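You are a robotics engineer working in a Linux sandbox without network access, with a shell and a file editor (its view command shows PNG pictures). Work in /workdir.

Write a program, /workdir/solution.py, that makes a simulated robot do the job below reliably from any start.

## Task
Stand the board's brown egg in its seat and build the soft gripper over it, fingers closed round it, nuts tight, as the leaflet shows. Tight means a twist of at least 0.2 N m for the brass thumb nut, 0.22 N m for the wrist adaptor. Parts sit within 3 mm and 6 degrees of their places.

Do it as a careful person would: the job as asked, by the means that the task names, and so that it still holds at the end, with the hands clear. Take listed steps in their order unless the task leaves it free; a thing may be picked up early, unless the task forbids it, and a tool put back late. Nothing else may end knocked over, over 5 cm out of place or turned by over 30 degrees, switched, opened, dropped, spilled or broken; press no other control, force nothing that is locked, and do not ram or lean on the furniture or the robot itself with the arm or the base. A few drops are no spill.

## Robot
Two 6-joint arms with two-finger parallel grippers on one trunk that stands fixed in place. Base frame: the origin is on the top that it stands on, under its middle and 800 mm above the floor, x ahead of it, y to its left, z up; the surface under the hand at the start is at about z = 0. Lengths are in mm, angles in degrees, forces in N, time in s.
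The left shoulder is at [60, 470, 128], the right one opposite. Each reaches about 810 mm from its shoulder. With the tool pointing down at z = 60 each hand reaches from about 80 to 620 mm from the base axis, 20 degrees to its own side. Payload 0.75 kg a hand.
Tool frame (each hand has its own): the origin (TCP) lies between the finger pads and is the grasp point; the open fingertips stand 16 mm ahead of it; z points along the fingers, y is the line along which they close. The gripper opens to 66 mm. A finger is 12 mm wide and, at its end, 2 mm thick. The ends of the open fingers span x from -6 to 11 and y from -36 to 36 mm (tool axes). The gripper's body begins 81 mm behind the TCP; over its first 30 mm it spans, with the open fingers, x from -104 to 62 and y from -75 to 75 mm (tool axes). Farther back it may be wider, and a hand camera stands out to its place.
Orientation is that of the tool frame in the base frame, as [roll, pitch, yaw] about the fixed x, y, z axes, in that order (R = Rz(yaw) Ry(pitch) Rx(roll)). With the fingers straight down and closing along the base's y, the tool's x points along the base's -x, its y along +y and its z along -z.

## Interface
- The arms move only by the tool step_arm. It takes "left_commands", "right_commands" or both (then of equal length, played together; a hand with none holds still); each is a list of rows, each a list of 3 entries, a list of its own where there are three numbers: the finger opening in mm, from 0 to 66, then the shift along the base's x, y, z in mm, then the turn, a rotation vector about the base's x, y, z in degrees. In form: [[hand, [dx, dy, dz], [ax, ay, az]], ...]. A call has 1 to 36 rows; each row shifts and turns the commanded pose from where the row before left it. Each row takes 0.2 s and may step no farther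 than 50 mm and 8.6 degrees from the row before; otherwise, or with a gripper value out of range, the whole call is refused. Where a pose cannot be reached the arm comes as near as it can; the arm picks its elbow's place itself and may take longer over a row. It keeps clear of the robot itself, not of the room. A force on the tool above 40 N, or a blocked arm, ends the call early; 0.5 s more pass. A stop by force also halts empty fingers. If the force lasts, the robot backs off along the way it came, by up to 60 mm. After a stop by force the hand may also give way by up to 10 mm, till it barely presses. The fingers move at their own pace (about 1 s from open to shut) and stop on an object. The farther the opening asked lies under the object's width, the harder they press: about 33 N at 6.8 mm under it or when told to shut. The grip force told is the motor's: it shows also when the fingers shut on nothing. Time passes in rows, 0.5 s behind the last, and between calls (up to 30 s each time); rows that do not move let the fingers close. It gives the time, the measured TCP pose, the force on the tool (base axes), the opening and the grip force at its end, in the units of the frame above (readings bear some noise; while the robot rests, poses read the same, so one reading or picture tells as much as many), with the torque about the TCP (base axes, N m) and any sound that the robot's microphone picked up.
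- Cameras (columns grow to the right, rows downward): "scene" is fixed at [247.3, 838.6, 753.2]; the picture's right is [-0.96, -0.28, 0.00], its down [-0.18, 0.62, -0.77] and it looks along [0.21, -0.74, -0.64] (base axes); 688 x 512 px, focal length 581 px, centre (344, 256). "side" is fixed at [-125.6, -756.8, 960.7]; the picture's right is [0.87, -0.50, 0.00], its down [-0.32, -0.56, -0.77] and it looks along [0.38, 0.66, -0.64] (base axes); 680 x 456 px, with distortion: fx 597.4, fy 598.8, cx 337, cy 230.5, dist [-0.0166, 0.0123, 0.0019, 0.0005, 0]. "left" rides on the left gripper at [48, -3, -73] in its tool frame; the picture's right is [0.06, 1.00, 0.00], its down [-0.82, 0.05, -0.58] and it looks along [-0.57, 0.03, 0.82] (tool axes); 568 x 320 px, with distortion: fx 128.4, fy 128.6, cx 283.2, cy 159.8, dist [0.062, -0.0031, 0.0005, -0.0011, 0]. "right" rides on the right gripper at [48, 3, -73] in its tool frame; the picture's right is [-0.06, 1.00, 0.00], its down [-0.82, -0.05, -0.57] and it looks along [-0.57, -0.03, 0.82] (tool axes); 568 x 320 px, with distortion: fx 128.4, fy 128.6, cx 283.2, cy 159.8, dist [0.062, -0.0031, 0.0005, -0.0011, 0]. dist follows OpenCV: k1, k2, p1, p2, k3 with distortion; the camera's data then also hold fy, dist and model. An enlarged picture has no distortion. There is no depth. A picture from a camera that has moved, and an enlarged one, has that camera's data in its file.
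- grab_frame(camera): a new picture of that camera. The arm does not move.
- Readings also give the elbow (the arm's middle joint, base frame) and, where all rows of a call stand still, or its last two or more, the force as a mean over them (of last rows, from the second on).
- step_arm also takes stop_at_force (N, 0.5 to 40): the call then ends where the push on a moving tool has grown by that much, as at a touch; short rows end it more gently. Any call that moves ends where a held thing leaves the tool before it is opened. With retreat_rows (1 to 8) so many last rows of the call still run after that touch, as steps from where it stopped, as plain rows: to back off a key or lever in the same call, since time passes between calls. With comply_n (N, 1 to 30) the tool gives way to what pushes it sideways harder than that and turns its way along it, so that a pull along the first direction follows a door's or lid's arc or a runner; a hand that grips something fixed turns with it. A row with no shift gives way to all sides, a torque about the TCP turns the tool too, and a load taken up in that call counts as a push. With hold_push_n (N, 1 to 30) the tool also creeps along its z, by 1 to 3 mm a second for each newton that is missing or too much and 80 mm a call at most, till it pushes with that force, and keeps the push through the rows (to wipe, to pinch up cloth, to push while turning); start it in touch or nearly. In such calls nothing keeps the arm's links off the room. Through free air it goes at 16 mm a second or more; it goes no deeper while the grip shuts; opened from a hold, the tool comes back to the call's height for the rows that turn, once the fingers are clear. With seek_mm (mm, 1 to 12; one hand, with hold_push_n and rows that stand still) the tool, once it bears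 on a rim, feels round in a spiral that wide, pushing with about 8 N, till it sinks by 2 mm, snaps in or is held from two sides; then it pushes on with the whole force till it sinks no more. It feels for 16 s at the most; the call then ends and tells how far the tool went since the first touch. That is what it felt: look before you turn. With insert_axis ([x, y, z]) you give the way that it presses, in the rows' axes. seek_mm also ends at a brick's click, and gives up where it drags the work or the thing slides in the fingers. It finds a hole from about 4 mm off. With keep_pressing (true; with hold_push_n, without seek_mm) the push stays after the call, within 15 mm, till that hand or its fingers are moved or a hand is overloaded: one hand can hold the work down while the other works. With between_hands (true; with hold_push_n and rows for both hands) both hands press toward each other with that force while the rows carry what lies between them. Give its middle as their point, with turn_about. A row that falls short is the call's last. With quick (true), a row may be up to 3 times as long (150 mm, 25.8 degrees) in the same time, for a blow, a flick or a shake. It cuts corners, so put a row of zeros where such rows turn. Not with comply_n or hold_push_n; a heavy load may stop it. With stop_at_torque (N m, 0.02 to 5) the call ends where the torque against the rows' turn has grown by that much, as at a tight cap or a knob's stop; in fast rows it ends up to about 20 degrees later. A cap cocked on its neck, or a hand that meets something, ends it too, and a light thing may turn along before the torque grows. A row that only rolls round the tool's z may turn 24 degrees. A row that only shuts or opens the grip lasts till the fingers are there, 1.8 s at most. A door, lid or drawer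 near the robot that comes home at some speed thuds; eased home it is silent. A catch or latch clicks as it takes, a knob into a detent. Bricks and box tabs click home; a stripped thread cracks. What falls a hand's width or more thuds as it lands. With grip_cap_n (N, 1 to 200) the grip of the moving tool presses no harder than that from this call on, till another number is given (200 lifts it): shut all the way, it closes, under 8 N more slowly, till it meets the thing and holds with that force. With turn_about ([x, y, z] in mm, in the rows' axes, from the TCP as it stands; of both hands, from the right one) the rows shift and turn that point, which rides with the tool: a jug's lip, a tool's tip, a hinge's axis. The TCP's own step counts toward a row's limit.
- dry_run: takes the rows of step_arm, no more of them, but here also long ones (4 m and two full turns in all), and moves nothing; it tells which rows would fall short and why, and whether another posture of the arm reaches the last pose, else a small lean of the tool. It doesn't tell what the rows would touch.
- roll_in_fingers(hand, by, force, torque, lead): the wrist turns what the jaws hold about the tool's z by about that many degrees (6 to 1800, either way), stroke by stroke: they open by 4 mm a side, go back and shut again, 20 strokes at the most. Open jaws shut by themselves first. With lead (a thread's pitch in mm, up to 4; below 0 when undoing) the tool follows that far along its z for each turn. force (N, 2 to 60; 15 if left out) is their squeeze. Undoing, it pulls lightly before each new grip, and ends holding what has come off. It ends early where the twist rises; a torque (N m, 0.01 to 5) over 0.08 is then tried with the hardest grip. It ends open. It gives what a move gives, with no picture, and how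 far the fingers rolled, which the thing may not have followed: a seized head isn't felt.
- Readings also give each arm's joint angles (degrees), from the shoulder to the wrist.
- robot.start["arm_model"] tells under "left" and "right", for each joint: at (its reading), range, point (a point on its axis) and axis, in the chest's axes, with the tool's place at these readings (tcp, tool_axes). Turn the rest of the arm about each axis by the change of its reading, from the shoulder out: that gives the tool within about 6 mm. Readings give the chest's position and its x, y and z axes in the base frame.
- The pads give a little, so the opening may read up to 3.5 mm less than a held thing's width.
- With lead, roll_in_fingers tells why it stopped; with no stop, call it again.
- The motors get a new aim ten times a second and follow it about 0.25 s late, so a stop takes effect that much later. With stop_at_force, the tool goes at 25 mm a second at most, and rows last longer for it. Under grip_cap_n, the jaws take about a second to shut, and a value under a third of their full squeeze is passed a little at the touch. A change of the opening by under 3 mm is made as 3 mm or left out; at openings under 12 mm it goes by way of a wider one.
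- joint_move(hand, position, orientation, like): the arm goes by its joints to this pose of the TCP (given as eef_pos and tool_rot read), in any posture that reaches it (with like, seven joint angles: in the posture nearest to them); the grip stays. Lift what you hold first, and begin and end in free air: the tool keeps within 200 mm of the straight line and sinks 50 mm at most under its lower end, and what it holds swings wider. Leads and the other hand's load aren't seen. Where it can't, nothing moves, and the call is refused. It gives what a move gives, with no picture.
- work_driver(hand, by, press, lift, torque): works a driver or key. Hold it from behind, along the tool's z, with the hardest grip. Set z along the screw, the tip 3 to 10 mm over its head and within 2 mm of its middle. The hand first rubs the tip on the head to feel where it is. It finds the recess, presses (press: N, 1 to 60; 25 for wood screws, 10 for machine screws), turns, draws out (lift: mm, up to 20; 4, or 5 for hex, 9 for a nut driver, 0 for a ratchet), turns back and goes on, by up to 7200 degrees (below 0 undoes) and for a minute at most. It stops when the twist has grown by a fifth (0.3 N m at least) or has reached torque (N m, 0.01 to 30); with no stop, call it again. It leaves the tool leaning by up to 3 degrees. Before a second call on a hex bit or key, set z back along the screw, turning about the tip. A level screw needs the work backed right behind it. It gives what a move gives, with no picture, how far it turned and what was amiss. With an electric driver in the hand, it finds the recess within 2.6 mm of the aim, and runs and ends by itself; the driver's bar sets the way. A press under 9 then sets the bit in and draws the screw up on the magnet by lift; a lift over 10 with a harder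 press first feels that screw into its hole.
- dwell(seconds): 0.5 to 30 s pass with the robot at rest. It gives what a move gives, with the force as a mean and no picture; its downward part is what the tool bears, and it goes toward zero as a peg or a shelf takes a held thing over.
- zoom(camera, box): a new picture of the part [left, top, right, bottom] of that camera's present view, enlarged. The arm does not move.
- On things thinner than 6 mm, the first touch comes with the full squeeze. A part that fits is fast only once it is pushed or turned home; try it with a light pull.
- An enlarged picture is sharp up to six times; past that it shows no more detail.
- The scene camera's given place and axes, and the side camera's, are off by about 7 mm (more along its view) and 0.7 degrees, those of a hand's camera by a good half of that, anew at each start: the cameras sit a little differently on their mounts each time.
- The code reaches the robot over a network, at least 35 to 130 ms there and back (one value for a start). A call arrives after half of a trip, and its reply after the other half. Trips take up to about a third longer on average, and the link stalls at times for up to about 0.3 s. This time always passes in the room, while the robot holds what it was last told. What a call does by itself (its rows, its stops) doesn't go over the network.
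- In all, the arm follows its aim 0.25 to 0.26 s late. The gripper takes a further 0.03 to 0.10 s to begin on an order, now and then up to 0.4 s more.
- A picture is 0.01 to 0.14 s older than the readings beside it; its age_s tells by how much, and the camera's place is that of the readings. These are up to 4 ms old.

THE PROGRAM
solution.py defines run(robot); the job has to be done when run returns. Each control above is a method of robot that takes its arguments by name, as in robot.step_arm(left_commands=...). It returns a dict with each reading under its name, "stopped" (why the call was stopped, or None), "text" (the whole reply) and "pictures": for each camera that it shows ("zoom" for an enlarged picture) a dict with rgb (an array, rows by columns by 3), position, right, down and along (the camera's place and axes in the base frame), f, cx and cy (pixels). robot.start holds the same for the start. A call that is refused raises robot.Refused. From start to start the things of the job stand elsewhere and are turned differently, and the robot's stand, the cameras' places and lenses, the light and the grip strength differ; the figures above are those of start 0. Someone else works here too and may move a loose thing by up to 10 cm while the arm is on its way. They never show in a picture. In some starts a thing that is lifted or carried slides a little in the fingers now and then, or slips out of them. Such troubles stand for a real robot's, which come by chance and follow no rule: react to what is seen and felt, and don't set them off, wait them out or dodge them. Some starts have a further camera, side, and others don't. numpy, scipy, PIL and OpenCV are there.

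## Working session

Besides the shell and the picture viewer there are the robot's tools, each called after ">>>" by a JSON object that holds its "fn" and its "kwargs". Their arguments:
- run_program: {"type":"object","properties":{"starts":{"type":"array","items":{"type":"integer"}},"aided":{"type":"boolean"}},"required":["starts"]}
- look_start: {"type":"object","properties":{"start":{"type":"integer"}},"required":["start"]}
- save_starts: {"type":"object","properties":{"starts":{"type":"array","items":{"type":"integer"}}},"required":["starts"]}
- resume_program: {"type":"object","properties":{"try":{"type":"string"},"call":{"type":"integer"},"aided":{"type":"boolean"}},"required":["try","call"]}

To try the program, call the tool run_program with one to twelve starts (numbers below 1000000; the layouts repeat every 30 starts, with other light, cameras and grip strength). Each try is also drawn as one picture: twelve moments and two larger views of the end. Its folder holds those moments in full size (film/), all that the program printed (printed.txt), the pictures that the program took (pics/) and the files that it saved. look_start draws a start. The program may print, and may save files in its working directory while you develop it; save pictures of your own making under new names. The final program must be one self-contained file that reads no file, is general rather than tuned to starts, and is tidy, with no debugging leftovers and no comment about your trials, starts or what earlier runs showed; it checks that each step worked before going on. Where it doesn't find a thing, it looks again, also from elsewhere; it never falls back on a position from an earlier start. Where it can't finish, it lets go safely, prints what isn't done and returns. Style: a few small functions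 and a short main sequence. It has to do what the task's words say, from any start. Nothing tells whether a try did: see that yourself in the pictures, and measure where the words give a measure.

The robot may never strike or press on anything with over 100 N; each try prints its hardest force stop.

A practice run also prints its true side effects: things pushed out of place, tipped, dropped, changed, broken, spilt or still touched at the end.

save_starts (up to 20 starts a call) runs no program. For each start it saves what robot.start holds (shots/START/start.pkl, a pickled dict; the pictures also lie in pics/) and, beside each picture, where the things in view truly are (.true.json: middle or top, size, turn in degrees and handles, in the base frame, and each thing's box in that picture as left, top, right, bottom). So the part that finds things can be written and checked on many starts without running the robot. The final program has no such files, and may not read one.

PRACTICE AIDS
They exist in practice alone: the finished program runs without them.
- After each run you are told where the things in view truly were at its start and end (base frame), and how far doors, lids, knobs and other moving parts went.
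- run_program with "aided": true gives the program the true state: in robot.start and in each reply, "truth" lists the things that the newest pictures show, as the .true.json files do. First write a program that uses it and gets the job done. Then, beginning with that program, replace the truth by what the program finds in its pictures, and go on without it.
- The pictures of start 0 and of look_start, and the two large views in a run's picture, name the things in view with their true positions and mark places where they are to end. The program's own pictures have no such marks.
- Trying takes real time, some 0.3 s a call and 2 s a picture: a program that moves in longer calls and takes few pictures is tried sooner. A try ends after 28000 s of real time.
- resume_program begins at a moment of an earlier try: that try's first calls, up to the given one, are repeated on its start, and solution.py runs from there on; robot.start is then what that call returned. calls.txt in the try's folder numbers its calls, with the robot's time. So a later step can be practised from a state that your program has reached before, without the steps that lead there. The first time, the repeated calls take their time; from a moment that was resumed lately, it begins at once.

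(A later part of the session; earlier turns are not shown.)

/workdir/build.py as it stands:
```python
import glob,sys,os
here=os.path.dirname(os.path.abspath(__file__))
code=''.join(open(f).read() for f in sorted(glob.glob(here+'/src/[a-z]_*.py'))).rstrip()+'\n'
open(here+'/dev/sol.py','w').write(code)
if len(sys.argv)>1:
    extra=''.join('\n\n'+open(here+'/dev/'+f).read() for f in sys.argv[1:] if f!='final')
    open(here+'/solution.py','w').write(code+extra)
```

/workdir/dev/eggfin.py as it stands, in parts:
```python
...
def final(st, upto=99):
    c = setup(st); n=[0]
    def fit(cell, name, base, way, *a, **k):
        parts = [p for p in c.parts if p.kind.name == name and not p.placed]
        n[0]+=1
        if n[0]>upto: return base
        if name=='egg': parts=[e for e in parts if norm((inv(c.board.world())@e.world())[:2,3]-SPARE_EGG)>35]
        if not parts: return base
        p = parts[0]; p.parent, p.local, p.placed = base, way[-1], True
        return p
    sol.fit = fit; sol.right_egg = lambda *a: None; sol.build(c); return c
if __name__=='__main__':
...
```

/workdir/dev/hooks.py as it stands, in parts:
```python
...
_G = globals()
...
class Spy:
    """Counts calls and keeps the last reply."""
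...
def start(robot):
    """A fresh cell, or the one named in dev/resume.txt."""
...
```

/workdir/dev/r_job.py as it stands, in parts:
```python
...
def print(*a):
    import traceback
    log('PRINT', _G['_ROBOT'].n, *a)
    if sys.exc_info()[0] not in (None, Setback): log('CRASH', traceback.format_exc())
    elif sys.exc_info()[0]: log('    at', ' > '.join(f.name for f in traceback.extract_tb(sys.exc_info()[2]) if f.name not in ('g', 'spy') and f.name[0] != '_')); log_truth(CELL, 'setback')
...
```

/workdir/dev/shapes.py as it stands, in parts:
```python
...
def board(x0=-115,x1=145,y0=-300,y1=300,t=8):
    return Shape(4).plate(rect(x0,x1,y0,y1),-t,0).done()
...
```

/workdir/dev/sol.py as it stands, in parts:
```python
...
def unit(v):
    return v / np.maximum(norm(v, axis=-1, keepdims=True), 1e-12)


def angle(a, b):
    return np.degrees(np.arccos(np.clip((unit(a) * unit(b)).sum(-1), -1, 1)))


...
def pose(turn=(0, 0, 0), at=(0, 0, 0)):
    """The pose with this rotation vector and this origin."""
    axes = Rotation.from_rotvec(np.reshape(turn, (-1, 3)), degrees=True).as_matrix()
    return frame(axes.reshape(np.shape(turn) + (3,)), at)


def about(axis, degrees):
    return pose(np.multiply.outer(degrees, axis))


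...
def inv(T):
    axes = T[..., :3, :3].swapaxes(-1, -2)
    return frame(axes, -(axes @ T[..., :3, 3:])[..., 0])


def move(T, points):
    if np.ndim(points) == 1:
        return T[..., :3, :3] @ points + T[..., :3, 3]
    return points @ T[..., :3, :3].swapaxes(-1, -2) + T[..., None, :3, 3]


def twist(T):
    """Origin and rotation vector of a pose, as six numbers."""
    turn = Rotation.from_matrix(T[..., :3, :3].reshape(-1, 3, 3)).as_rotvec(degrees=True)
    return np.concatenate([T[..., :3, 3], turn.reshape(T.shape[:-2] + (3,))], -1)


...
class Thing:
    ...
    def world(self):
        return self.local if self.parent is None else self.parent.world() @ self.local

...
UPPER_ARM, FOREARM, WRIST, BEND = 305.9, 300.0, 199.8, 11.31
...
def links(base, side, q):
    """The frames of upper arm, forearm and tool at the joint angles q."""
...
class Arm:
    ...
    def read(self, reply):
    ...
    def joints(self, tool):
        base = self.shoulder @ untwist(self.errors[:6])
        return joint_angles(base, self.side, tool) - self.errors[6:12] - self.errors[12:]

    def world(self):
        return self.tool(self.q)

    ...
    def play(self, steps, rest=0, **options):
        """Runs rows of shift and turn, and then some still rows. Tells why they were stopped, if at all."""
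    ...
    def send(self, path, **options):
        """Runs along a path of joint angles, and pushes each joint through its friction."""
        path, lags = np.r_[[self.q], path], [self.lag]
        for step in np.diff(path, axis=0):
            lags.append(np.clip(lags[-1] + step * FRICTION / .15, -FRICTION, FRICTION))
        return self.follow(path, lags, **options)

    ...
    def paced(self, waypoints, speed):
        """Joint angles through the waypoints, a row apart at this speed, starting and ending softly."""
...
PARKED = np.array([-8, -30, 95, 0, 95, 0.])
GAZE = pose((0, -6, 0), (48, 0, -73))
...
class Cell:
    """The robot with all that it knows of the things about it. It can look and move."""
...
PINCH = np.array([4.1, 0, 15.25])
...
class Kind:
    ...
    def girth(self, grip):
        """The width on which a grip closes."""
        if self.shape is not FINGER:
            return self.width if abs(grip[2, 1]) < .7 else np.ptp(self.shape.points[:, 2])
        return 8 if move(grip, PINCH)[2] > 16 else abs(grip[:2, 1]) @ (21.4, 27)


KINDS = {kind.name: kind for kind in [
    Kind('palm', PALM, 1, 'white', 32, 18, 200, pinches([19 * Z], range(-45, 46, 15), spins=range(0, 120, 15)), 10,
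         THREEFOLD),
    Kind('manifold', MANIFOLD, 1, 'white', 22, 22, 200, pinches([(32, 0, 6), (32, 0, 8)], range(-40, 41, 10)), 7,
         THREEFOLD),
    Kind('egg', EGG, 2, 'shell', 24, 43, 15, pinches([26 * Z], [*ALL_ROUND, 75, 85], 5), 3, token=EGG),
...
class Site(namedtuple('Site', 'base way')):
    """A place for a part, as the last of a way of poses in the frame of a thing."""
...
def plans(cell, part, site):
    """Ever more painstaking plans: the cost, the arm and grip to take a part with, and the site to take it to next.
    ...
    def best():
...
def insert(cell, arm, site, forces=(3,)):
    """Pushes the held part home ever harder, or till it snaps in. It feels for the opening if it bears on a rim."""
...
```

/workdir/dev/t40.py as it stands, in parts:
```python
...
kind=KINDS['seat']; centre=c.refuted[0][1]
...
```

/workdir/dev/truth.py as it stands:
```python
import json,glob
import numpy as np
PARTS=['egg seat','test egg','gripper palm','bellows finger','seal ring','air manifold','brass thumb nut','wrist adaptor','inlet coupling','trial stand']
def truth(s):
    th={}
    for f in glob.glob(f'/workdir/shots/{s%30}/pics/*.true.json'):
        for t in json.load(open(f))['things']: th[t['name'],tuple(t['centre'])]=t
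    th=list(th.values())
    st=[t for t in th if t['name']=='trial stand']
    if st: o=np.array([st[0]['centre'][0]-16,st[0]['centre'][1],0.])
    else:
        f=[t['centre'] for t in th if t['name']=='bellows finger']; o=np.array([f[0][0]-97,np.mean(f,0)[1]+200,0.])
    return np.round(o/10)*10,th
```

```bash
cd /workdir; python3 build.py >/dev/null; cd dev; export OMP_NUM_THREADS=1; sed -i 's/sol.right_egg = lambda \*a: None;/sol.right_egg = sol.persist = lambda *a: None;/' eggfin.py; time python3 eggfin.py 6 0 1 2 3 6 8 10 13 2>&1 | sed 's/np.float64//g'; cat planall.py | head -40
```

```text
0 [360. 100.] [((10.5), 40, 0, (295, 80), 57), ((10.5), 40, 0, (55, 80), 38)]
1 [360.   0.] [((8.2), 40, 0, (0, 90), 47), ((8.2), 40, 0, (0, 90), 35)]
2 [360. -50.] [((8.2), 40, 0, (240, 90), 49), ((8.2), 40, 0, (0, 90), 37)]
3 [310.   0.] [((8.2), 40, 0, (240, 90), 43), ((7.5), 40, 0, (0, 85), 30)]
6 [360.  50.] [((8.2), 40, 0, (240, 90), 50), ((8.2), 40, 0, (0, 90), 36)]
8 [310.  50.] [((8.2), 40, 0, (240, 90), 50), ((10.5), 40, 0, (55, 80), 37)]
10 [310. 100.] [((8.2), 40, 0, (240, 90), 48), ((10.5), 40, 0, (55, 80), 33)]
13 [360. 250.] [((11.4), 40, 0, (60, 80), 80), ((10.5), 40, 0, (55, 80), 12)]
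"""python3 planall.py starts : planning only, with true places."""
import sys, pickle, time
from sol import *
from truth import truth
np.set_printoptions(suppress=True, linewidth=190, precision=0)
class Fake:
    def __init__(s, start): s.start = start
NAMES = {'egg seat': 'seat', 'test egg': 'egg', 'gripper palm': 'palm', 'seal ring': 'ring', 'air manifold': 'manifold', 'brass thumb nut': 'nut', 'wrist adaptor': 'adaptor', 'inlet coupling': 'coupling'}
def true_pose(kind, t):
    pts = kind.shape.points
    return pose(at=np.array(t['centre'], float)) @ about(Z, t['yaw']) @ about(Y, t.get('tilt', 0)) @ pose(at=-(pts.min(0) + pts.max(0)) / 2)
def setup(st):
    o, things = truth(st)
    c = Cell(Fake(pickle.load(open('/workdir/shots/%d/start.pkl' % st, 'rb'))))
    c.board.local = pose(at=o + 23 * Z)
    for t in (c.board, c.stand, c.mat, c.station): c.belief.reset(t, spread(1, 1, 1, .1, .1, .1))
    for slot in RACK_SLOTS: Part(c, KINDS['finger'], c.board.world() @ pose(at=(*slot, 122)))
    for t in things:
        if t['name'] in NAMES: kind = KINDS[NAMES[t['name']]]; Part(c, kind, true_pose(kind, t))
    return c
def where(c, p): return '%s tilt %.0f' % (move(inv(c.board.world()), p.centre()), angle(p.world()[:3, 2], Z))
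def hard(c, parts, site, name, out):
    opts = []
    for pains, (enough, more) in enumerate(zip((16, 19, 35, np.inf), zip(*[plans(c, p, site) for p in parts]))):
        opts += [(*m, pains) for m in more]; b = min(opts, key=lambda o: o[0])
        if b[0] < enough: break
    cost, arm, grip, stop, p, pains = b; t = '%s %.0f p%d%s' % (name, cost, pains, '' if stop is site else 'D')
    if np.isfinite(cost):
        T = p.world() @ grip; op = opening_for(c, arm, p, T); back = reach(c, arm, p, p.world(), T[None], op, 1)[0, 0]
        arm.width = op; c.other(arm).q = PARKED; q = arm.joints(backed(T, back)); sp = c.airspace(arm)
        path = escape(arm, q, sp, (9, -99), c.chance); rooms = sp(path)[:, 0]; arm.q = PARKED
        cen, rad = arm.spheres(arm.joints(T)[None], op); keep = np.r_[hand_spheres(round(op))[:, 2] < -20, [True] * 6]
        hi = Obstacles([(t.shape, t.world()) for t in c.things() if t is not p]).clearance(cen[:, keep], rad[keep])[0]
        if hi < 12 or cost > 26: t += ' %s %s skew%.0f lean%.0f q3 %.0f op%d back%d hi%.1f esc%d min%.1f route %s' % (where(c, p), arm.name[0], np.degrees(grip[2, 1]), angle(T[:3, 2], -Z), q[2], op, back, hi, len(path) - 1, rooms.min(), find_route(arm, path[-1], sp, c.chance) is not None)
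    else: t += where(c, p)
    out.append(t); return cost, p
if __name__ == '__main__':
  import sol
  for st in map(int, sys.argv[1:]):
    c = setup(st); out = []
real	0m14.387s
user	0m13.937s
sys	0m0.355s
```

```bash
cd /workdir; grep -E "watch 1(2[0-4]|3[7-9]|40)[0-9] None|enter|see 12[34][0-9] right finger" runs/050_start138/log.txt | awk '/watch 120/{f=1} f' | cut -c1-200 | head -24; cd dev; python3 pic.py '050_start138:1211,1232,1244,1246,1398,1400' 3 0.9
```

```text
    watch 1200 None True [27.1  0.2 -3.5  0.   0.4  0.7] F [ 1.9  4.3 -2.3] stand [ 4.8  0.1 -0.   0.  -0.1 -1.8]
    enter True -4.4,0.7,-1.2|-4  -1.0,-5.0,5.2|2  -3.2,-2.2,-0.9|4  -3.2,-2.2,-0.8|2  -3.3,-2.1,-0.7|-1  -3.5,-2.0,-0.5|-1  -3.8,-2.2,-0.4|-4  -3.9,-1.9,-0.2|-2  -4.1,10.2,-0.1|2  -4.2,10.7,-0.0|5  -3
   see 1231 right finger True score 0.41 seen 31 sur 1 / score 0.56 seen 32 sur 8 / score 0.60 seen 37 sur 7 step [-2.2 -2.1  3.3 -9.2 -6.1  3. ] doubt [0.2 0.1 0.1 0.3 0.3 0.3]
    watch 1231 None True [14.  -3.   2.9 -8.7 -5.9  3. ] F [10.3 14.9  1.8] stand [ 4.3 -0.9 -0.  -0.  -0.1 -1.8]
   see 1236 right finger None score 0.32 seen 33 sur 1 / score 0.45 seen 42 sur 4 / score 0.48 seen 43 sur 2 step [-7.  -0.3  4.7 -2.2 -1.8 -1.2] doubt [3.1 0.6 1.4 1.4 1.3 0.8]
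    watch 1236 None True [ 7.2 -2.   2.2 -5.5 -4.1  1.7] F [ 2.1  2.1 -1.8] stand [ 4.1 -1.2  0.  -0.1 -0.1 -1.8]
   see 1241 right finger True score 0.49 seen 43 sur 16 / score 0.63 seen 47 sur 11 step [ 8.9  0.2  2.5 -0.3 -0.4 -4.6] doubt [3.1 0.6 1.4 1.4 1.3 0.8]
    watch 1241 None True [ 9.3 -1.8  4.6 -1.5 -1.7 -4.3] F [-0.8 -2.9 -3.9] stand [ 3.4 -1.4 -0.  -0.1 -0.2 -1.6]
   see 1246 right finger True score 0.46 seen 38 sur 1 / score 0.65 seen 35 sur 13 step [ -8.1  -3.1  -0.5 -10.   19.3  -1.6] doubt [1.7 0.3 0.8 0.7 2.7 1.1]
    watch 1246 None True [-3.1 -4.6  3.1 -9.4 18.7 -3.6] F [-0.4  2.8 -0.6] stand [ 2.2 -0.5  0.   0.1 -0.2  0.7]
    enter False -1.4,-0.9,8.1|-29  -1.4,0.3,-0.1|-29  -1.1,0.6,-1.3|-19  -1.0,1.0,-1.4|-20  -1.0,1.1,1.2|-30  -0.1,1.0,1.2|-23  0.7,-0.1,1.8|-20  1.1,-0.3,0.1|-27  1.1,-0.5,0.1|-21  1.1,-0.5,0.1|-14  
    watch 1380 None True [20.6  0.6  0.  -0.6 -1.5 -0.4] F [ 8.8 18.3  1.9] stand [-0.8 -0.8  0.5  0.1  0.1  1.2]
    watch 1385 None True [15.8 16.  -9.2 29.3 -6.7  2.1] F [11.1 21.1  3.2] stand [-0.4 -1.7  0.5  0.2  0.1  0. ]
    watch 1390 None True [ 8.5 -3.9  0.5  0.2 -0.5  5.1] F [ -4.7 -11.4  -1.2] stand [ 0.  -2.3  0.5  0.   0.1 -0.6]
    watch 1395 None True [ 5.7 -2.2  1.1 -1.2 -1.1  0.5] F [ -1.8 -10.5  -3.3] stand [-0.  -2.4  0.5  0.   0.1 -0.6]
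    watch 1400 None True [ 0.2  5.1 -2.8 11.8 -1.3  0. ] F [0.5 0.3 1.2] stand [-0.1 -2.4  0.5  0.   0.1 -0.6]
```

View /workdir/pics/m.png

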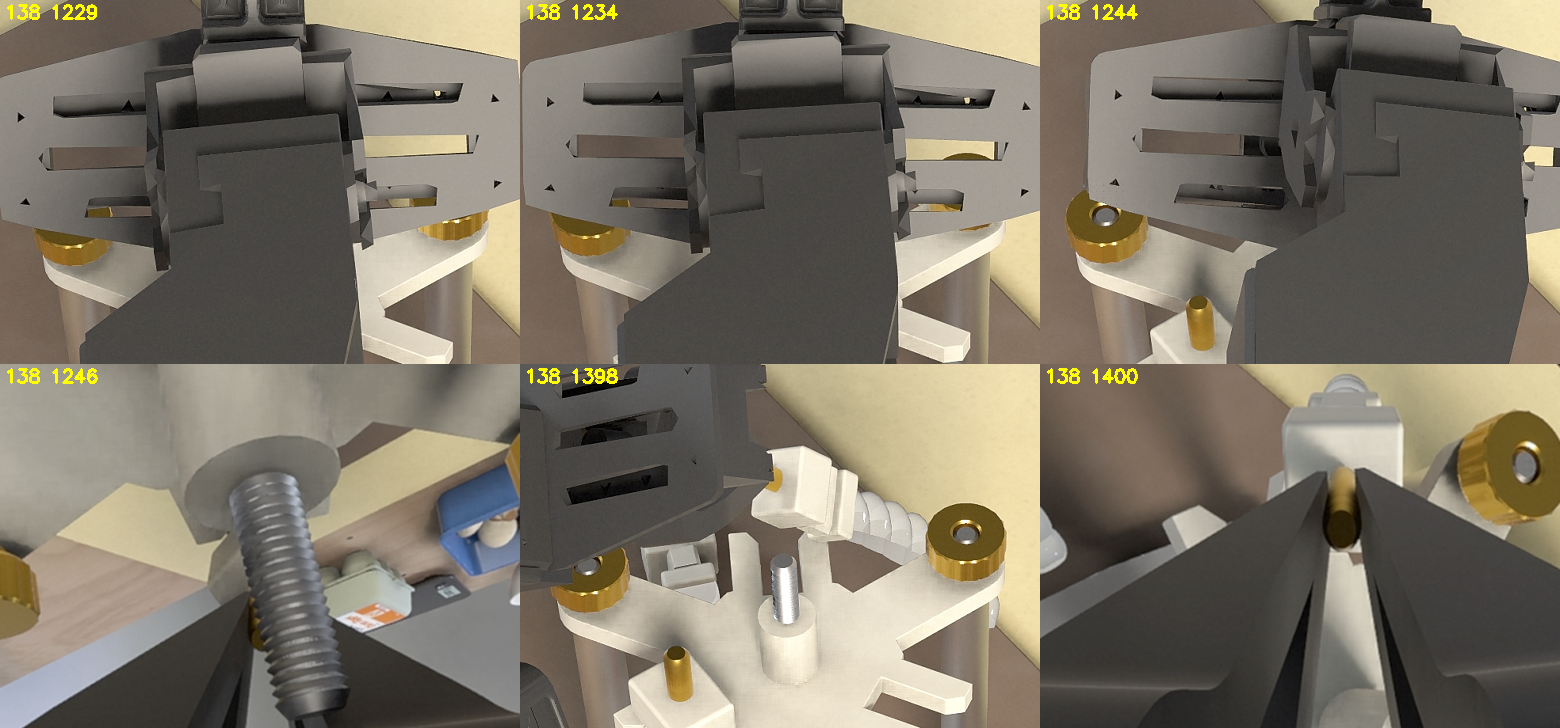

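```bash
cd /workdir/dev; export OMP_NUM_THREADS=1; cat > planf.py <<'E'
from eggfin import *
order = eval(sys.argv[1]); barb = float(sys.argv[2])
K = KINDS['finger']; isb = move(K.grips, PINCH)[:, 2] > 16; K.costs = K.costs + barb * isb
for st in map(int, sys.argv[3:]):
    c = final(st, 6); palm = [p for p in c.parts if p.kind.name == 'palm'][0]; out = []
    slot = pose(at=np.array([(82, 0, 8.7), (69, 0, 8.7), (40, 0, 8.7)]))
    for b in order:
        site = Site(palm, about(Z, b) @ slot); parts = [p for p in c.parts if p.kind is K and not p.placed]; t = '%d:' % b
        for hop in range(3):
            opts = []
            for enough, more in zip((16, 19, 35, np.inf), zip(*[plans(c, p, site) for p in parts])):
                opts += more; best = min(opts, key=lambda o: o[0])
                if best[0] < enough: break
            cost, arm, grip, stop, p = best; cam = (grip @ GAZE)[:3, 3] - 8 * Z
            t += ' %.0f %s y%.0f w%.0f sight%.0f q3 %.0f>%s' % (cost, arm.name[0], (inv(c.board.world()) @ p.world())[1, 3], K.girth(grip), angle(cam, Z), arm.joints(p.world() @ grip)[2], arm.joints(stop.world() @ grip)[::len(stop.way) - 1, 2].round().astype(int))
            p.parent, p.local = stop.base, stop.way[-1]; parts = [p]
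            if stop is site: p.placed = True; break
        out.append(t)
    print(st, c.board.local[:2, 3], '\n     '.join(out), flush=True)
E
python3 planf.py '(60,-60,180)' 8 0 1 2 3 6 8 10 13
```

```text
0 [360. 100.] 60: 10 l y-144 w21 sight66 q3 42>[109 106]
     -60: 9 r y-256 w21 sight13 q3 88>[68 59]
     180: 20 r y-200 w21 sight37 q3 49>[63 48] 9 r y-256 w21 sight13 q3 90>[69 61]
1 [360.   0.] 60: 10 r y-256 w27 sight57 q3 103>[36 59]
     -60: 8 r y-200 w21 sight3 q3 87>[83 78]
     180: 16 r y-144 w27 sight17 q3 66>[79 66] 8 r y-256 w21 sight3 q3 94>[84 78]
2 [360. -50.] 60: 9 r y-256 w27 sight57 q3 109>[59 74]
     -60: 8 r y-200 w21 sight3 q3 91>[94 89]
     180: 9 r y-144 w27 sight27 q3 63>[62 54]
3 [310.   0.] 60: 9 r y-256 w27 sight57 q3 111>[51 69]
     -60: 8 r y-200 w21 sight3 q3 99>[90 84]
     180: 10 r y-144 w27 sight17 q3 56>[57 51]
6 [360.  50.] 60: 19 l y-144 w21 sight86 q3 51>[118 114]
     -60: 9 r y-256 w21 sight3 q3 87>[71 63]
     180: 17 r y-200 w27 sight27 q3 55>[80 68] 8 r y-256 w21 sight13 q3 95>[83 76]
8 [310.  50.] 60: 10 l y-144 w21 sight66 q3 40>[108 103]
     -60: 8 r y-256 w21 sight3 q3 99>[78 71]
     180: 16 r y-200 w21 sight27 q3 70>[91 81] 8 r y-256 w21 sight3 q3 101>[78 72]
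10 [310. 100.] 60: 9 l y-144 w21 sight66 q3 60>[116 112]
     -60: 9 r y-256 w21 sight13 q3 100>[75 66]
     180: 17 r y-200 w27 sight37 q3 65>[75 64] 8 r y-256 w21 sight13 q3 102>[76 70]
13 [360. 250.] 60: 8 l y-144 w27 sight7 q3 67>[94 93]
     -60: 9 l y-200 w27 sight3 q3 61>[102 110]
     180: 10 l y-256 w21 sight3 q3 45>[91 85]
```

```bash
cd /workdir; cp -r src src_6; cat > dev/r_flip.py <<'E'
def run(robot):
    robot = _G['_ROBOT'] = Spy(robot)
    c = _G['CELL'] = Cell(robot)
    def J(arm): return np.array(robot.last[arm.name + '_joint angles'])
    for arm in c.arms:
        arm.send(arm.paced([PARKED], 200), rest=1)
    for arm in c.arms:
        for q in ([25, 15, 30, 0, 100, 0], [10, 25, 30, 20, 80, 30]):
            q = np.array(q, float)
            arm.send(arm.paced([q], 200), rest=1); print(arm.name, 'at', J(arm), arm.q)
            for out in (4, 8, 16):
                T = arm.world(); d = unit(move(T, -WRIST * Z) - arm.shoulder[:3, 3])
                arm.play(np.tile(np.r_[d * (out + 6) / 3, 0, 0, 0], (3, 1)), 2); a = J(arm)[3]
                arm.play(np.tile(np.r_[-d * (out + 12) / 3, 0, 0, 0], (3, 1)), 2); print('  out', out, 'q3 %.1f' % a, 'back', J(arm), arm.q, arm.force)
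                if J(arm)[3] < BEND:
                    r = robot.last; t = robot.time; g = arm.q.copy(); T = arm.world()
                    try:
                        r2 = robot.joint_move(hand=arm.name, position=r[arm.name + '_eef_pos'], orientation=r[arm.name + '_tool_rot'], like=np.insert(g, 2, 0).tolist())
                        arm.read(r2); print('   joint_move', r2['stopped'], 't %.1f' % (robot.time - t), J(arm), 'moved', twist(inv(T) @ arm.world()), r2['text'][:150] if 0 else '')
                    except robot.Refused as e: print('   refused', e)
                arm.send(arm.paced([q], 200), rest=1); print('   again', J(arm))
        arm.send(arm.paced([PARKED], 200), rest=1)
E
python3 build.py hooks.py r_flip.py
```

```text
(no output)
```

>>> {"fn": "run_program", "kwargs": {"starts": [0]}}

```text
start 0: the program ran to its end; ended at 69 s after 44 calls; force stops 0; side effects: none; picture: runs/051_start0/film.png
truly, at the start (base frame, mm): egg seat middle [219.0, 205.0, 18.0], turned 95.0 degrees; test egg middle [342.0, 362.0, 51.0], turned 94.0 degrees; gripper palm middle [490.0, 352.0, 52.0], turned -42.0 degrees; bellows finger middle [457.0, -44.0, 109.0], turned 0.0 degrees; seal ring middle [518.0, -156.0, 21.0], turned 102.0 degrees; bellows finger middle [457.0, -100.0, 109.0], turned 0.0 degrees; seal ring middle [413.0, -22.0, 28.0], turned 82.0 degrees; bellows finger middle [457.0, -156.0, 109.0], turned 0.0 degrees; seal ring middle [282.0, 184.0, 28.0], turned -9.0 degrees; air manifold middle [280.0, -65.0, 29.0], turned -90.0 degrees; brass thumb nut middle [347.0, 276.0, 30.0], turned -73.0 degrees; brass thumb nut middle [295.0, 284.0, 30.0], turned -174.0 degrees; brass thumb nut middle [263.0, 66.0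, 30.0], turned -74.0 degrees; wrist adaptor middle [302.0, -194.0, 45.0], turned -32.0 degrees; inlet coupling middle [195.0, 256.0, 7.0], turned 111.0 degrees; trial stand middle [376.0, 100.0, 110.0], turned -90.0 degrees
truly, at the end (base frame, mm): egg seat middle [219.0, 205.0, 18.0], turned 95.0 degrees; test egg middle [342.0, 362.0, 51.0], turned 94.0 degrees; gripper palm middle [490.0, 352.0, 52.0], turned -42.0 degrees; bellows finger middle [457.0, -44.0, 109.0], turned 0.0 degrees; seal ring middle [518.0, -156.0, 21.0], turned 102.0 degrees; bellows finger middle [457.0, -100.0, 109.0], turned 0.0 degrees; seal ring middle [413.0, -22.0, 28.0], turned 82.0 degrees; bellows finger middle [457.0, -156.0, 109.0], turned 0.0 degrees; seal ring middle [282.0, 184.0, 28.0], turned -9.0 degrees; air manifold middle [280.0, -65.0, 29.0], turned -90.0 degrees; brass thumb nut middle [347.0, 276.0, 30.0], turned -73.0 degrees; brass thumb nut middle [295.0, 284.0, 30.0], turned -174.0 degrees; brass thumb nut middle [263.0, 66.0, 30.0], turned -74.0 degrees; wrist adaptor middle [302.0, -194.0, 45.0], turned -32.0 degrees; inlet coupling middle [195.0, 256.0, 7.0], turned 111.0 degrees; left soft finger tip middle [305.0, -654.0, 108.0], turned to -0.0 degrees (shut 0.0, open 40.0)
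truly, parts that move: left soft finger lower link turns from 0 (shut) to 40 (open) degrees: -0.1 at the start, -0.1 to -0.1 on the way, -0.1 at the end; left soft finger tip turns from 0 (shut) to 40 (open) degrees: -0 at the start, -0 to -0 on the way, -0 at the end
left at [25.  13.5  0.  33.7  0.  98.3  0.2] [25.  13.2 34.1 -0.1 98.1  0.2]
  out 4 q3 15.6 back [25.  12.   0.  38.2 -0.1 95.9  0.2] [25.  11.8 38.5 -0.1 95.8  0.2] [ 4.7 -2.5  4.4]
   again [25.  15.   0.  30.4 -0.1 99.7  0.1]
  out 8 q3 16.0 back [25.  10.3  0.  42.  -0.1 93.8  0. ] [25.  10.2 42.2 -0.1 93.7  0.1] [ 2.7 -0.8  0. ]
   again [ 25.   15.8   0.   28.7   0.2 100.9   0. ]
  out 16 q3 14.7 back [25.   7.9  0.  46.7  0.3 92.1 -0.1] [25.   7.7 47.   0.2 92.  -0. ] [-1.1  0.2 -3.5]
   again [25.  14.4  0.  31.3  0.  99.4 -0.4]
left at [10.3 24.3  0.  31.3 19.6 78.3 30. ] [10.3 24.1 31.5 19.6 78.2 30.1]
  out 4 q3 17.9 back [10.3 22.9  0.  36.4 19.8 75.8 29.7] [10.3 22.7 36.6 19.8 75.6 29.7] [13.7 -2.4  8.4]
   again [ 9.8 24.   0.  32.1 20.  79.3 29.8]
  out 8 q3 15.7 back [ 9.7 20.2  0.  42.2 20.4 74.8 28.2] [ 9.7 20.1 42.4 20.3 74.8 28.3] [ 0.3  0.3 -3.6]
   again [ 9.7 24.9  0.  29.9 19.9 79.9 30.1]
  out 16 q3 15.4 back [ 9.7 17.7  0.  47.  20.3 72.2 27.6] [ 9.7 17.5 47.3 20.3 72.  27.6] [ 0.7  0.8 -2.6]
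   again [ 9.7 24.8  0.  30.1 20.4 80.  29.5]
right at [ 25.2  15.9   0.   28.4  -0.4 101.1   0.3] [ 25.2  15.8  28.7  -0.4 101.    0.3]
  out 4 q3 15.0 back [25.2 12.5  0.  37.  -0.4 96.6  0.3] [25.2 12.4 37.1 -0.4 96.5  0.3] [6.2 2.8 5.3]
   again [ 25.   15.5   0.   29.4   0.2 100.5  -0.1]
  out 8 q3 14.0 back [24.8 10.5  0.  40.9  0.5 94.3 -0.3] [24.8 10.4 40.9  0.5 94.3 -0.3] [8.7 3.5 9.2]
   again [24.8 14.4  0.  31.   0.1 99.5 -0.3]
  out 16 q3 16.7 back [24.8  7.8  0.  45.9 -0.2 91.8  0.1] [24.7  7.7 46.1 -0.1 91.7  0.1] [8.4 3.  8.1]
   again [ 25.1  16.    0.   28.1  -0.4 101.2   0.2]
right at [ 9.8 24.1  0.  32.9 20.2 78.3 29.2] [ 9.8 24.  33.  20.2 78.2 29.2]
  out 4 q3 20.4 back [ 9.8 22.2  0.  38.5 20.4 75.6 28.6] [ 9.8 22.1 38.7 20.5 75.5 28.6] [12.8  3.3  7.8]
   again [10.  24.9  0.  29.9 19.6 80.  30.3]
  out 8 q3 17.1 back [10.1 20.4  0.  40.9 20.1 74.7 28.5] [10.1 20.1 41.3 20.  74.5 28.5] [12.4  1.7  8. ]
   again [10.1 25.2  0.  29.2 20.  80.5 30.1]
  out 16 q3 17.4 back [10.  17.6  0.  46.3 20.8 72.5 27.2] [10.  17.5 46.4 20.8 72.5 27.2] [10.7  2.3  7. ]
   again [10.  24.5  0.  30.7 20.1 79.8 29.9]
```

```bash
cd /workdir; cat > dev/r_flip.py <<'E'
def run(robot):
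    robot = _G['_ROBOT'] = Spy(robot)
    c = _G['CELL'] = Cell(robot)
    def J(arm): return np.array(robot.last[arm.name + '_joint angles'])
    def jm(arm, T, like):
        t = robot.time; B = arm.world()
        try:
            r = robot.joint_move(hand=arm.name, position=T[:3, 3].tolist(), orientation=Rotation.from_matrix(T[:3, :3]).as_euler('xyz', degrees=True).tolist(), like=np.insert(like, 2, 0).tolist())
            arm.read(r); print('   joint_move', r['stopped'], 't %.1f' % (robot.time - t), J(arm), 'moved', twist(inv(B) @ arm.world()))
        except robot.Refused as e: print('   refused', str(e)[:200])
    for arm in c.arms:
        arm.send(arm.paced([PARKED], 200), rest=1)
    arm = c.arms[1]; print(robot.start['arm_model']['right']['range'])
    q = np.array([35, 25, 30, 0, 105, 0.])
    for out, rows in ((40, 3), (70, 2)):
        arm.send(arm.paced([q], 200), rest=1)
        d = unit(move(arm.world(), -WRIST * Z) - arm.shoulder[:3, 3])
        for k in range(rows): arm.play(np.r_[d * out / rows, 0, 0, 0][None]); print('  out', J(arm), arm.force)
        for k in range(3): arm.send(arm.paced([q + (0, -10, 25, 0, -15, 0)], 200), rest=1); print('  back', J(arm), arm.q, arm.force)
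    arm.send(arm.paced([q], 200), rest=1)
    f = np.array([35, 40, 3, 0, 115, 0.]); jm(arm, links(arm.shoulder, arm.side, f)[2], f)
    for k in range(2): arm.send(arm.paced([q + (0, -10, 25, 0, -15, 0)], 200), rest=1); print('  back', J(arm), arm.q, arm.force)
    jm(arm, arm.reading, arm.q)
    g = q + (0, -10, 25, 0, -15, 0); jm(arm, links(arm.shoulder, arm.side, g)[2], g)
    arm.send(arm.paced([PARKED], 200), rest=1); print(J(arm))
E
python3 build.py hooks.py r_flip.py
```

```text
(no output)
```

>>> {"fn": "run_program", "kwargs": {"starts": [0]}}

```text
start 0: the program ran to its end; ended at 32 s after 22 calls; force stops 0; side effects: none; picture: runs/052_start0/film.png
truly, at the start (base frame, mm): egg seat middle [219.0, 205.0, 18.0], turned 95.0 degrees; test egg middle [342.0, 362.0, 51.0], turned 94.0 degrees; gripper palm middle [490.0, 352.0, 52.0], turned -42.0 degrees; bellows finger middle [457.0, -44.0, 109.0], turned 0.0 degrees; seal ring middle [518.0, -156.0, 21.0], turned 102.0 degrees; bellows finger middle [457.0, -100.0, 109.0], turned 0.0 degrees; seal ring middle [413.0, -22.0, 28.0], turned 82.0 degrees; bellows finger middle [457.0, -156.0, 109.0], turned 0.0 degrees; seal ring middle [282.0, 184.0, 28.0], turned -9.0 degrees; air manifold middle [280.0, -65.0, 29.0], turned -90.0 degrees; brass thumb nut middle [347.0, 276.0, 30.0], turned -73.0 degrees; brass thumb nut middle [295.0, 284.0, 30.0], turned -174.0 degrees; brass thumb nut middle [263.0, 66.0, 30.0], turned -74.0 degrees; wrist adaptor middle [302.0, -194.0, 45.0], turned -32.0 degrees; inlet coupling middle [195.0, 256.0, 7.0], turned 111.0 degrees; trial stand middle [376.0, 100.0, 110.0], turned -90.0 degrees
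truly, at the end (base frame, mm): egg seat middle [219.0, 205.0, 18.0], turned 95.0 degrees; test egg middle [342.0, 362.0, 51.0], turned 94.0 degrees; gripper palm middle [490.0, 352.0, 52.0], turned -42.0 degrees; bellows finger middle [457.0, -44.0, 109.0], turned 0.0 degrees; seal ring middle [518.0, -156.0, 21.0], turned 102.0 degrees; bellows finger middle [457.0, -100.0, 109.0], turned 0.0 degrees; seal ring middle [413.0, -22.0, 28.0], turned 82.0 degrees; bellows finger middle [457.0, -156.0, 109.0], turned 0.0 degrees; seal ring middle [282.0, 184.0, 28.0], turned -9.0 degrees; air manifold middle [280.0, -65.0, 29.0], turned -90.0 degrees; brass thumb nut middle [347.0, 276.0, 30.0], turned -73.0 degrees; brass thumb nut middle [295.0, 284.0, 30.0], turned -174.0 degrees; brass thumb nut middle [263.0, 66.0, 30.0], turned -74.0 degrees; wrist adaptor middle [302.0, -194.0, 45.0], turned -32.0 degrees; inlet coupling middle [195.0, 256.0, 7.0], turned 111.0 degrees; left soft finger tip middle [305.0, -654.0, 108.0], turned to -0.0 degrees (shut 0.0, open 40.0)
truly, parts that move: left soft finger lower link turns from 0 (shut) to 40 (open) degrees: -0.1 at the start, -0.1 to -0.1 on the way, -0.1 at the end; left soft finger tip turns from 0 (shut) to 40 (open) degrees: -0 at the start, -0 to -0 on the way, -0 at the end
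[[-175.0, 175.0], [-104.0, 70.0], [0.0, 0.0], [2.0, 178.0], [-175.0, 175.0], [-105.0, 126.0], [-175.0, 175.0]]
  out [ 35.   33.    0.   14.5   0.  113.2   0.3] [-2.3 -1.9 -0.9]
  out [ 35.   33.1   0.   14.3   0.  113.2   0.3] [-3.2 -2.1 -2.3]
  out [ 35.   33.1   0.   14.3   0.  113.2   0.3] [-1.9 -2.3 -0.4]
  back [35.1 14.9  0.  55.4 -0.1 89.2 -0.1] [35.1 14.8 55.4 -0.1 89.3 -0. ] [8.2 7.1 5.6]
  back [35.1 14.8  0.  55.6 -0.1 89.6 -0.3] [35.  14.7 55.6 -0.1 89.6 -0.2] [ 0.  -0.7 -2.7]
  back [35.  15.4  0.  54.7  0.2 90.   0. ] [35.  15.3 54.8  0.3 90.   0. ] [-6.7 -5.2 -5.2]
  out [ 35.   35.2   0.   11.5  -0.2 114.6  -0.1] [ 0.9  2.  -1.1]
  out [ 35.   35.1   0.   11.6  -0.2 114.2  -0.1] [ 1.   2.  -1.1]
  back [35.  16.1  0.  54.1 -0.1 90.8  0. ] [35.  16.1 54.1 -0.1 90.8  0. ] [9.4 6.3 5.2]
  back [34.9 14.8  0.  55.6  0.3 89.9 -0.2] [34.9 14.6 55.8  0.2 89.8 -0.1] [7.6 6.1 4.9]
  back [34.9 14.8  0.  55.2  0.  89.8 -0.1] [34.9 14.7 55.3  0.  89.8 -0. ] [-6.6 -4.6 -4.8]
   joint_move None t 1.0 [ 34.9  33.5   0.   18.6   0.1 107.9   0.1] moved [-17.3   0.4  23.4  -0.1   0.1  -0.2]
  back [34.9 14.4  0.  55.1 -0.2 89.6  0.1] [34.9 14.3 55.3 -0.1 89.6  0.1] [8.4 5.6 6.2]
  back [35.  14.7  0.  55.2  0.2 89.9 -0.1] [35.  14.6 55.3  0.2 89.9 -0.1] [-4.9 -3.4 -2.6]
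   joint_move None t 0.8 [35.  15.2  0.  55.5  0.2 90.1 -0.2] moved [ 1.3 -0.   6.1  0.   1.   0. ]
   joint_move None t 0.8 [35.  15.2  0.  55.6  0.2 89.8 -0.2] moved [-0.5 -0.2  0.7  0.  -0.2 -0. ]
[ -7.5 -29.8   0.   93.9  -0.5  96.    0.5]
```

```bash
cd /workdir; python3 - <<'E'
s=open('dev/r_flip.py').read()
a=s.index("    for out, rows in"); 
s=s[:a]+'''    g = q + (0, -10, 25, 0, -15, 0)
    for out, q0 in ((48, q), (90, q), (140, q), (100, g)):
        arm.send(arm.paced([q0], 200), rest=1)
        d = unit(move(arm.world(), -WRIST * Z) - arm.shoulder[:3, 3])
        arm.play(np.r_[d * out, 0, 0, 0][None], 2); print('  out', J(arm), arm.force)
        for k in range(3): arm.send(arm.paced([g], 200), rest=1); print('  back', J(arm), arm.q, arm.force)
        if J(arm)[3] < BEND:
            jm(arm, arm.reading, arm.q)
            arm.send(arm.paced([g], 200), rest=1); print('  then', J(arm), arm.q, arm.force)
    arm.send(arm.paced([PARKED], 200), rest=1); print(J(arm))
'''
open('dev/r_flip.py','w').write(s)
E
python3 build.py hooks.py r_flip.py
```

```text
(no output)
```

>>> {"fn": "run_program", "kwargs": {"starts": [0]}}

```text
start 0: the program ran to its end; ended at 35 s after 23 calls; force stops 0; side effects: none; picture: runs/053_start0/film.png
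truly, at the start (base frame, mm): egg seat middle [219.0, 205.0, 18.0], turned 95.0 degrees; test egg middle [342.0, 362.0, 51.0], turned 94.0 degrees; gripper palm middle [490.0, 352.0, 52.0], turned -42.0 degrees; bellows finger middle [457.0, -44.0, 109.0], turned 0.0 degrees; seal ring middle [518.0, -156.0, 21.0], turned 102.0 degrees; bellows finger middle [457.0, -100.0, 109.0], turned 0.0 degrees; seal ring middle [413.0, -22.0, 28.0], turned 82.0 degrees; bellows finger middle [457.0, -156.0, 109.0], turned 0.0 degrees; seal ring middle [282.0, 184.0, 28.0], turned -9.0 degrees; air manifold middle [280.0, -65.0, 29.0], turned -90.0 degrees; brass thumb nut middle [347.0, 276.0, 30.0], turned -73.0 degrees; brass thumb nut middle [295.0, 284.0, 30.0], turned -174.0 degrees; brass thumb nut middle [263.0, 66.0, 30.0], turned -74.0 degrees; wrist adaptor middle [302.0, -194.0, 45.0], turned -32.0 degrees; inlet coupling middle [195.0, 256.0, 7.0], turned 111.0 degrees; trial stand middle [376.0, 100.0, 110.0], turned -90.0 degrees
truly, at the end (base frame, mm): egg seat middle [219.0, 205.0, 18.0], turned 95.0 degrees; test egg middle [342.0, 362.0, 51.0], turned 94.0 degrees; gripper palm middle [490.0, 352.0, 52.0], turned -42.0 degrees; bellows finger middle [457.0, -44.0, 109.0], turned 0.0 degrees; seal ring middle [518.0, -156.0, 21.0], turned 102.0 degrees; bellows finger middle [457.0, -100.0, 109.0], turned 0.0 degrees; seal ring middle [413.0, -22.0, 28.0], turned 82.0 degrees; bellows finger middle [457.0, -156.0, 109.0], turned 0.0 degrees; seal ring middle [282.0, 184.0, 28.0], turned -9.0 degrees; air manifold middle [280.0, -65.0, 29.0], turned -90.0 degrees; brass thumb nut middle [347.0, 276.0, 30.0], turned -73.0 degrees; brass thumb nut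 middle [295.0, 284.0, 30.0], turned -174.0 degrees; brass thumb nut middle [263.0, 66.0, 30.0], turned -74.0 degrees; wrist adaptor middle [302.0, -194.0, 45.0], turned -32.0 degrees; inlet coupling middle [195.0, 256.0, 7.0], turned 111.0 degrees; left soft finger tip middle [305.0, -654.0, 108.0], turned to -0.0 degrees (shut 0.0, open 40.0)
truly, parts that move: left soft finger lower link turns from 0 (shut) to 40 (open) degrees: -0.1 at the start, -0.1 to -0.1 on the way, -0.1 at the end; left soft finger tip turns from 0 (shut) to 40 (open) degrees: -0 at the start, -0 to -0 on the way, -0 at the end
[[-175.0, 175.0], [-104.0, 70.0], [0.0, 0.0], [2.0, 178.0], [-175.0, 175.0], [-105.0, 126.0], [-175.0, 175.0]]
  out [ 35.   32.5   0.   15.5   0.  112.7   0.3] [-3.  -2.5 -1.7]
  back [35.  14.8  0.  55.4  0.  89.4  0.1] [35.1 14.6 55.6 -0.1 89.3  0.1] [8.4 6.  4.9]
  back [35.  14.7  0.  55.5 -0.1 89.9 -0.2] [35.1 14.7 55.4 -0.2 90.  -0.1] [-6.9 -5.6 -6.1]
  back [35.  14.8  0.  55.4  0.3 89.6 -0.4] [35.1 14.7 55.5  0.3 89.6 -0.3] [-4.3 -3.  -3.2]
  out [ 35.   31.1   0.   18.8  -0.2 111.    0.2] [-6.3 -3.9 -5.2]
  back [35.  14.4  0.  55.4  0.1 89.6  0.1] [35.  14.3 55.5  0.  89.5  0.2] [8.  6.4 5.3]
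  back [35.  14.8  0.  54.9 -0.1 90.2  0.1] [35.  14.7 54.9 -0.  90.3  0.1] [-7.8 -5.2 -6.5]
  back [35.  15.   0.  54.9 -0.1 89.8  0.1] [35.  15.  54.9 -0.1 89.8  0.1] [-3.  -1.9 -1. ]
  out [ 34.9  30.2   0.   20.4   0.2 109.6  -0.4] [-7.2 -4.3 -5. ]
  back [34.9 15.5  0.  53.8  0.1 90.2 -0.5] [34.9 15.4 53.8  0.2 90.2 -0.4] [8.8 5.8 5.5]
  back [34.9 14.6  0.  56.  -0.2 89.3  0.4] [34.9 14.4 56.3 -0.2 89.2  0.4] [9.1 5.1 4.8]
  back [34.9 15.2  0.  54.3  0.2 90.7 -0.1] [35.  15.2 54.4  0.1 90.7 -0. ] [-7.  -5.1 -6.3]
  out [ 35.   32.8   0.   19.3  -0.2 108.4  -0.3] [-5.9 -3.6 -4.5]
  back [35.3 14.9  0.  55.1 -0.2 89.2  0.1] [35.3 14.8 55.3 -0.2 89.1  0.1] [8.3 5.9 5.5]
  back [35.2 14.9  0.  54.6  0.  90.4  0.1] [35.3 14.8 54.6 -0.1 90.4  0.1] [-4.5 -2.3 -4.1]
  back [35.1 15.4  0.  54.6  0.2 90.1 -0.2] [35.1 15.3 54.8  0.2 90.  -0.1] [-1.  -0.3  0.4]
[ -9.  -29.9   0.   94.9   0.3  95.1  -1.1]
```

```bash
cd /workdir; grep -E "^FIT|TRUTH inspect|misfit .*doubt" runs/050_start133/log.txt | awk '/FIT finger 3/{f=1} /FIT mani/{f=0} f' | sed -e 's/nut \[[^]]*\] y-\?[0-9]* t[0-9]*; //g; s/egg \[[^;]*; //; s/palm \[[^;]*; //' | cut -c1-250; awk '/FIT ring 3/{f=1} /FIT mani/{f=0} f' runs/050_start133/log.txt | grep -E "see .* finger|press|enter|align" | cut -c1-170 | tail -14; cat src/a_geometry.py | sed -n 1,134p | grep -E "^def |\"\"\""
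```

```text
FIT finger 3
    misfit 1.0 mm 1.6 deg [ 0.7 -0.1 -0.8 -0.2 -1.  -1.2] doubt [0.2 0.2 1.  0.4 0.3 0.3] stand [-1.3 -1.1 -0. ] board [361.  247.3  -0.1]
    TRUTH inspect seat [-16, -15, 49] y-35 t0; finger [-53, -16, 146] y179 t0; finger [2, 16, 146] y59 t0; finger [2, -48, 146] y-61 t0; stand [374, 246, 110] y-90 t0
FIT ring 1
    misfit 0.4 mm 1.4 deg [-0.4 -0.1  0.3 -0.7  1.2  0. ] doubt [0.1 0.2 0.3 0.9 0.9 0. ] stand [-0.7 -0.7  0. ] board [360.5 245.8  -0.1]
    TRUTH inspect seat [-2, 1, 49] y-35 t0; finger [-38, 1, 146] y180 t0; ring [-41, 1, 203] y-97 t0; finger [17, 33, 146] y59 t0; finger [16, -31, 146] y-61 t0; nut [-37, -60, 190] y-45 t0
FIT ring 2
    misfit 0.6 mm 0.9 deg [ 0.5  0.1  0.  -0.7  0.6 -0. ] doubt [0.3 0.4 1.3 1.2 1.2 0. ] stand [-1.2 -1.  -0.3] board [362.8 244.9  -0.1]
    TRUTH inspect seat [-16, -17, 49] y-35 t0; finger [-52, -16, 146] y180 t0; ring [-55, -16, 203] y-97 t0; finger [3, 15, 146] y59 t0; ring [5, 18, 203] y-173 t0; finger [2, -48, 146] y-61 t0; stand [375, 245, 110] y-90 t0
FIT ring 3
    misfit 0.6 mm 1.7 deg [-0.4 -0.2 -0.3 -0.7 -1.5  0. ] doubt [1.2 0.9 0.2 1.2 1.2 0. ] stand [-1.2 -3.4  2.9] board [361.2 244.2   0. ]
    TRUTH inspect seat [-16, -16, 49] y-35 t0; finger [-53, -16, 146] y180 t0; ring [-56, -16, 203] y-97 t0; finger [2, 15, 146] y59 t0; ring [4, 18, 203] y-173 t0; finger [2, -51, 146] y-61 t0; ring [4, -54, 203] y-117 t0; stand [375, 244, 110] y-90
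   see 1432 right finger True score 0.73 seen 140 sur 2 step [-0.  -0.3  0.  -0.3  0.  -0.1] doubt [0.3 0.3 1.  0.4 0.3 0.3]
   see 1435 right finger True score 0.73 seen 140 sur 1 step [ 0.  -0.1  0.1 -0.   0.  -0.1] doubt [0.2 0.2 0.2 0.2 0.2 0.3]
   see 1438 right finger True score 0.72 seen 141 sur 2 step [-0.1 -0.  -0.  -0.1 -0.1 -0.1] doubt [0.3 0.2 0.2 0.1 0.1 0.3]
   see 1451 right finger True score 0.50 seen 138 sur 9 / score 0.69 seen 140 sur 8 step [ 1.2 -0.6  1.2  0.9  0.6 -0.1] doubt [0.3 0.2 0.1 0.1 0.1 0.2]
   see 1464 right finger True score 0.48 seen 138 sur 4 / score 0.69 seen 139 sur 12 step [ 1.2 -0.4  0.   1.9  0.5 -0.9] doubt [0.4 0.3 0.2 0.2 0.2 0.4]
    align 1437-1476 [-0.3  0.6 -2.6  0.5 -0.4 -0.1] doubt [0.7 0.8 0.2 0.8 0.8 0.3]
    enter True -0.1,0.2,-2.9|-3  -0.3,-0.2,-3.3|-1  -0.4,-0.7,-4.2|-2  -0.2,0.5,-4.7|-1  -0.3,0.5,-5.8|0
    press 1482 3 {} went [-0.4 -0.4 -2.8] err [-0.3  1.1 13.5 -1.  -1.1 -0.1] F [4.1 6.5 2. ] mean [7.09, 9.72, 3.13] w 13.0 t 1.8 
    press 1483 3 {} went [  0.3  -0.5 -13.2] err [-0.8  1.7  0.2 -0.7 -0.9 -0.2] F [3.3 4.  0.6] mean [4.99, 6.78, 1.88] w 14.6 t 1.8 
    press 1484 3 {} went [ 0.7  0.  -2.1] err [-1.2  1.1 -1.8 -1.3 -1.4 -0.4] F [6.8 9.2 4.7] mean [6.67, 9.23, 4.09] w 14.6 t 1.8 
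    press 1485 3 {} went [ 0.  -0.1 -1. ] err [-1.2  1.1 -2.8 -1.3 -1.5 -0.4] F [ 7.6 10.3  5.3] mean [7.27, 9.96, 4.94] w 14.6 t 1.8 
    press 1486 3 {} went [-0.1 -0.1 -0.3] err [-1.3  1.2 -3.1 -1.5 -1.3 -0.4] F [4.2 5.9 5.2] mean [4.3, 6.01, 4.57] w 14.6 t 1.8 
   see 1487 right finger False score 0.33 seen 140 sur 7 / score 0.61 seen 113 sur 13 / score 0.63 seen 112 sur 2 step [-0.5  0.7 -2.7 -1.2 -1.6  1.8] doubt [0.6 0.4 0.3 
   see 1495 right finger True score 0.61 seen 154 sur 20 / score 0.70 seen 172 sur 21 / score 0.69 seen 175 sur 1 step [ 2.4 -1.  -0.3 -2.6 -1.2  3.4] doubt [0.5 0.4 0.3 
"""Builds the soft gripper on its trial stand, round the board's egg.
"""
    """A step did not work out. It may be tried again."""
def unit(v):
def angle(a, b):
def frame(axes, at):
def pose(turn=(0, 0, 0), at=(0, 0, 0)):
    """The pose with this rotation vector and this origin."""
def about(axis, degrees):
def along(axis, distance):
def inv(T):
def move(T, points):
def twist(T):
    """Origin and rotation vector of a pose, as six numbers."""
def untwist(six):
def adjoint(T):
    """Carries a small twist from the frame T to the frame that T is given in."""
def swing(a, b):
    """The smallest turn that takes direction a to direction b."""
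def pivot(point, T):
    """The motion T, carried out about a point."""
def spread(*sigmas):
def combine(a, b):
    """All products of two stacks of poses."""
def directions(count):
    """Up, down, and directions spread evenly between."""
def arc(radius, first=0, last=330, at=(0, 0), step=30):
def turned(outline, degrees):
def thrice(outline):
def rect(x0, x1, y0, y1):
def grid(area, step, z=0):
    """Points all over a rect."""
def within(area, points):
```

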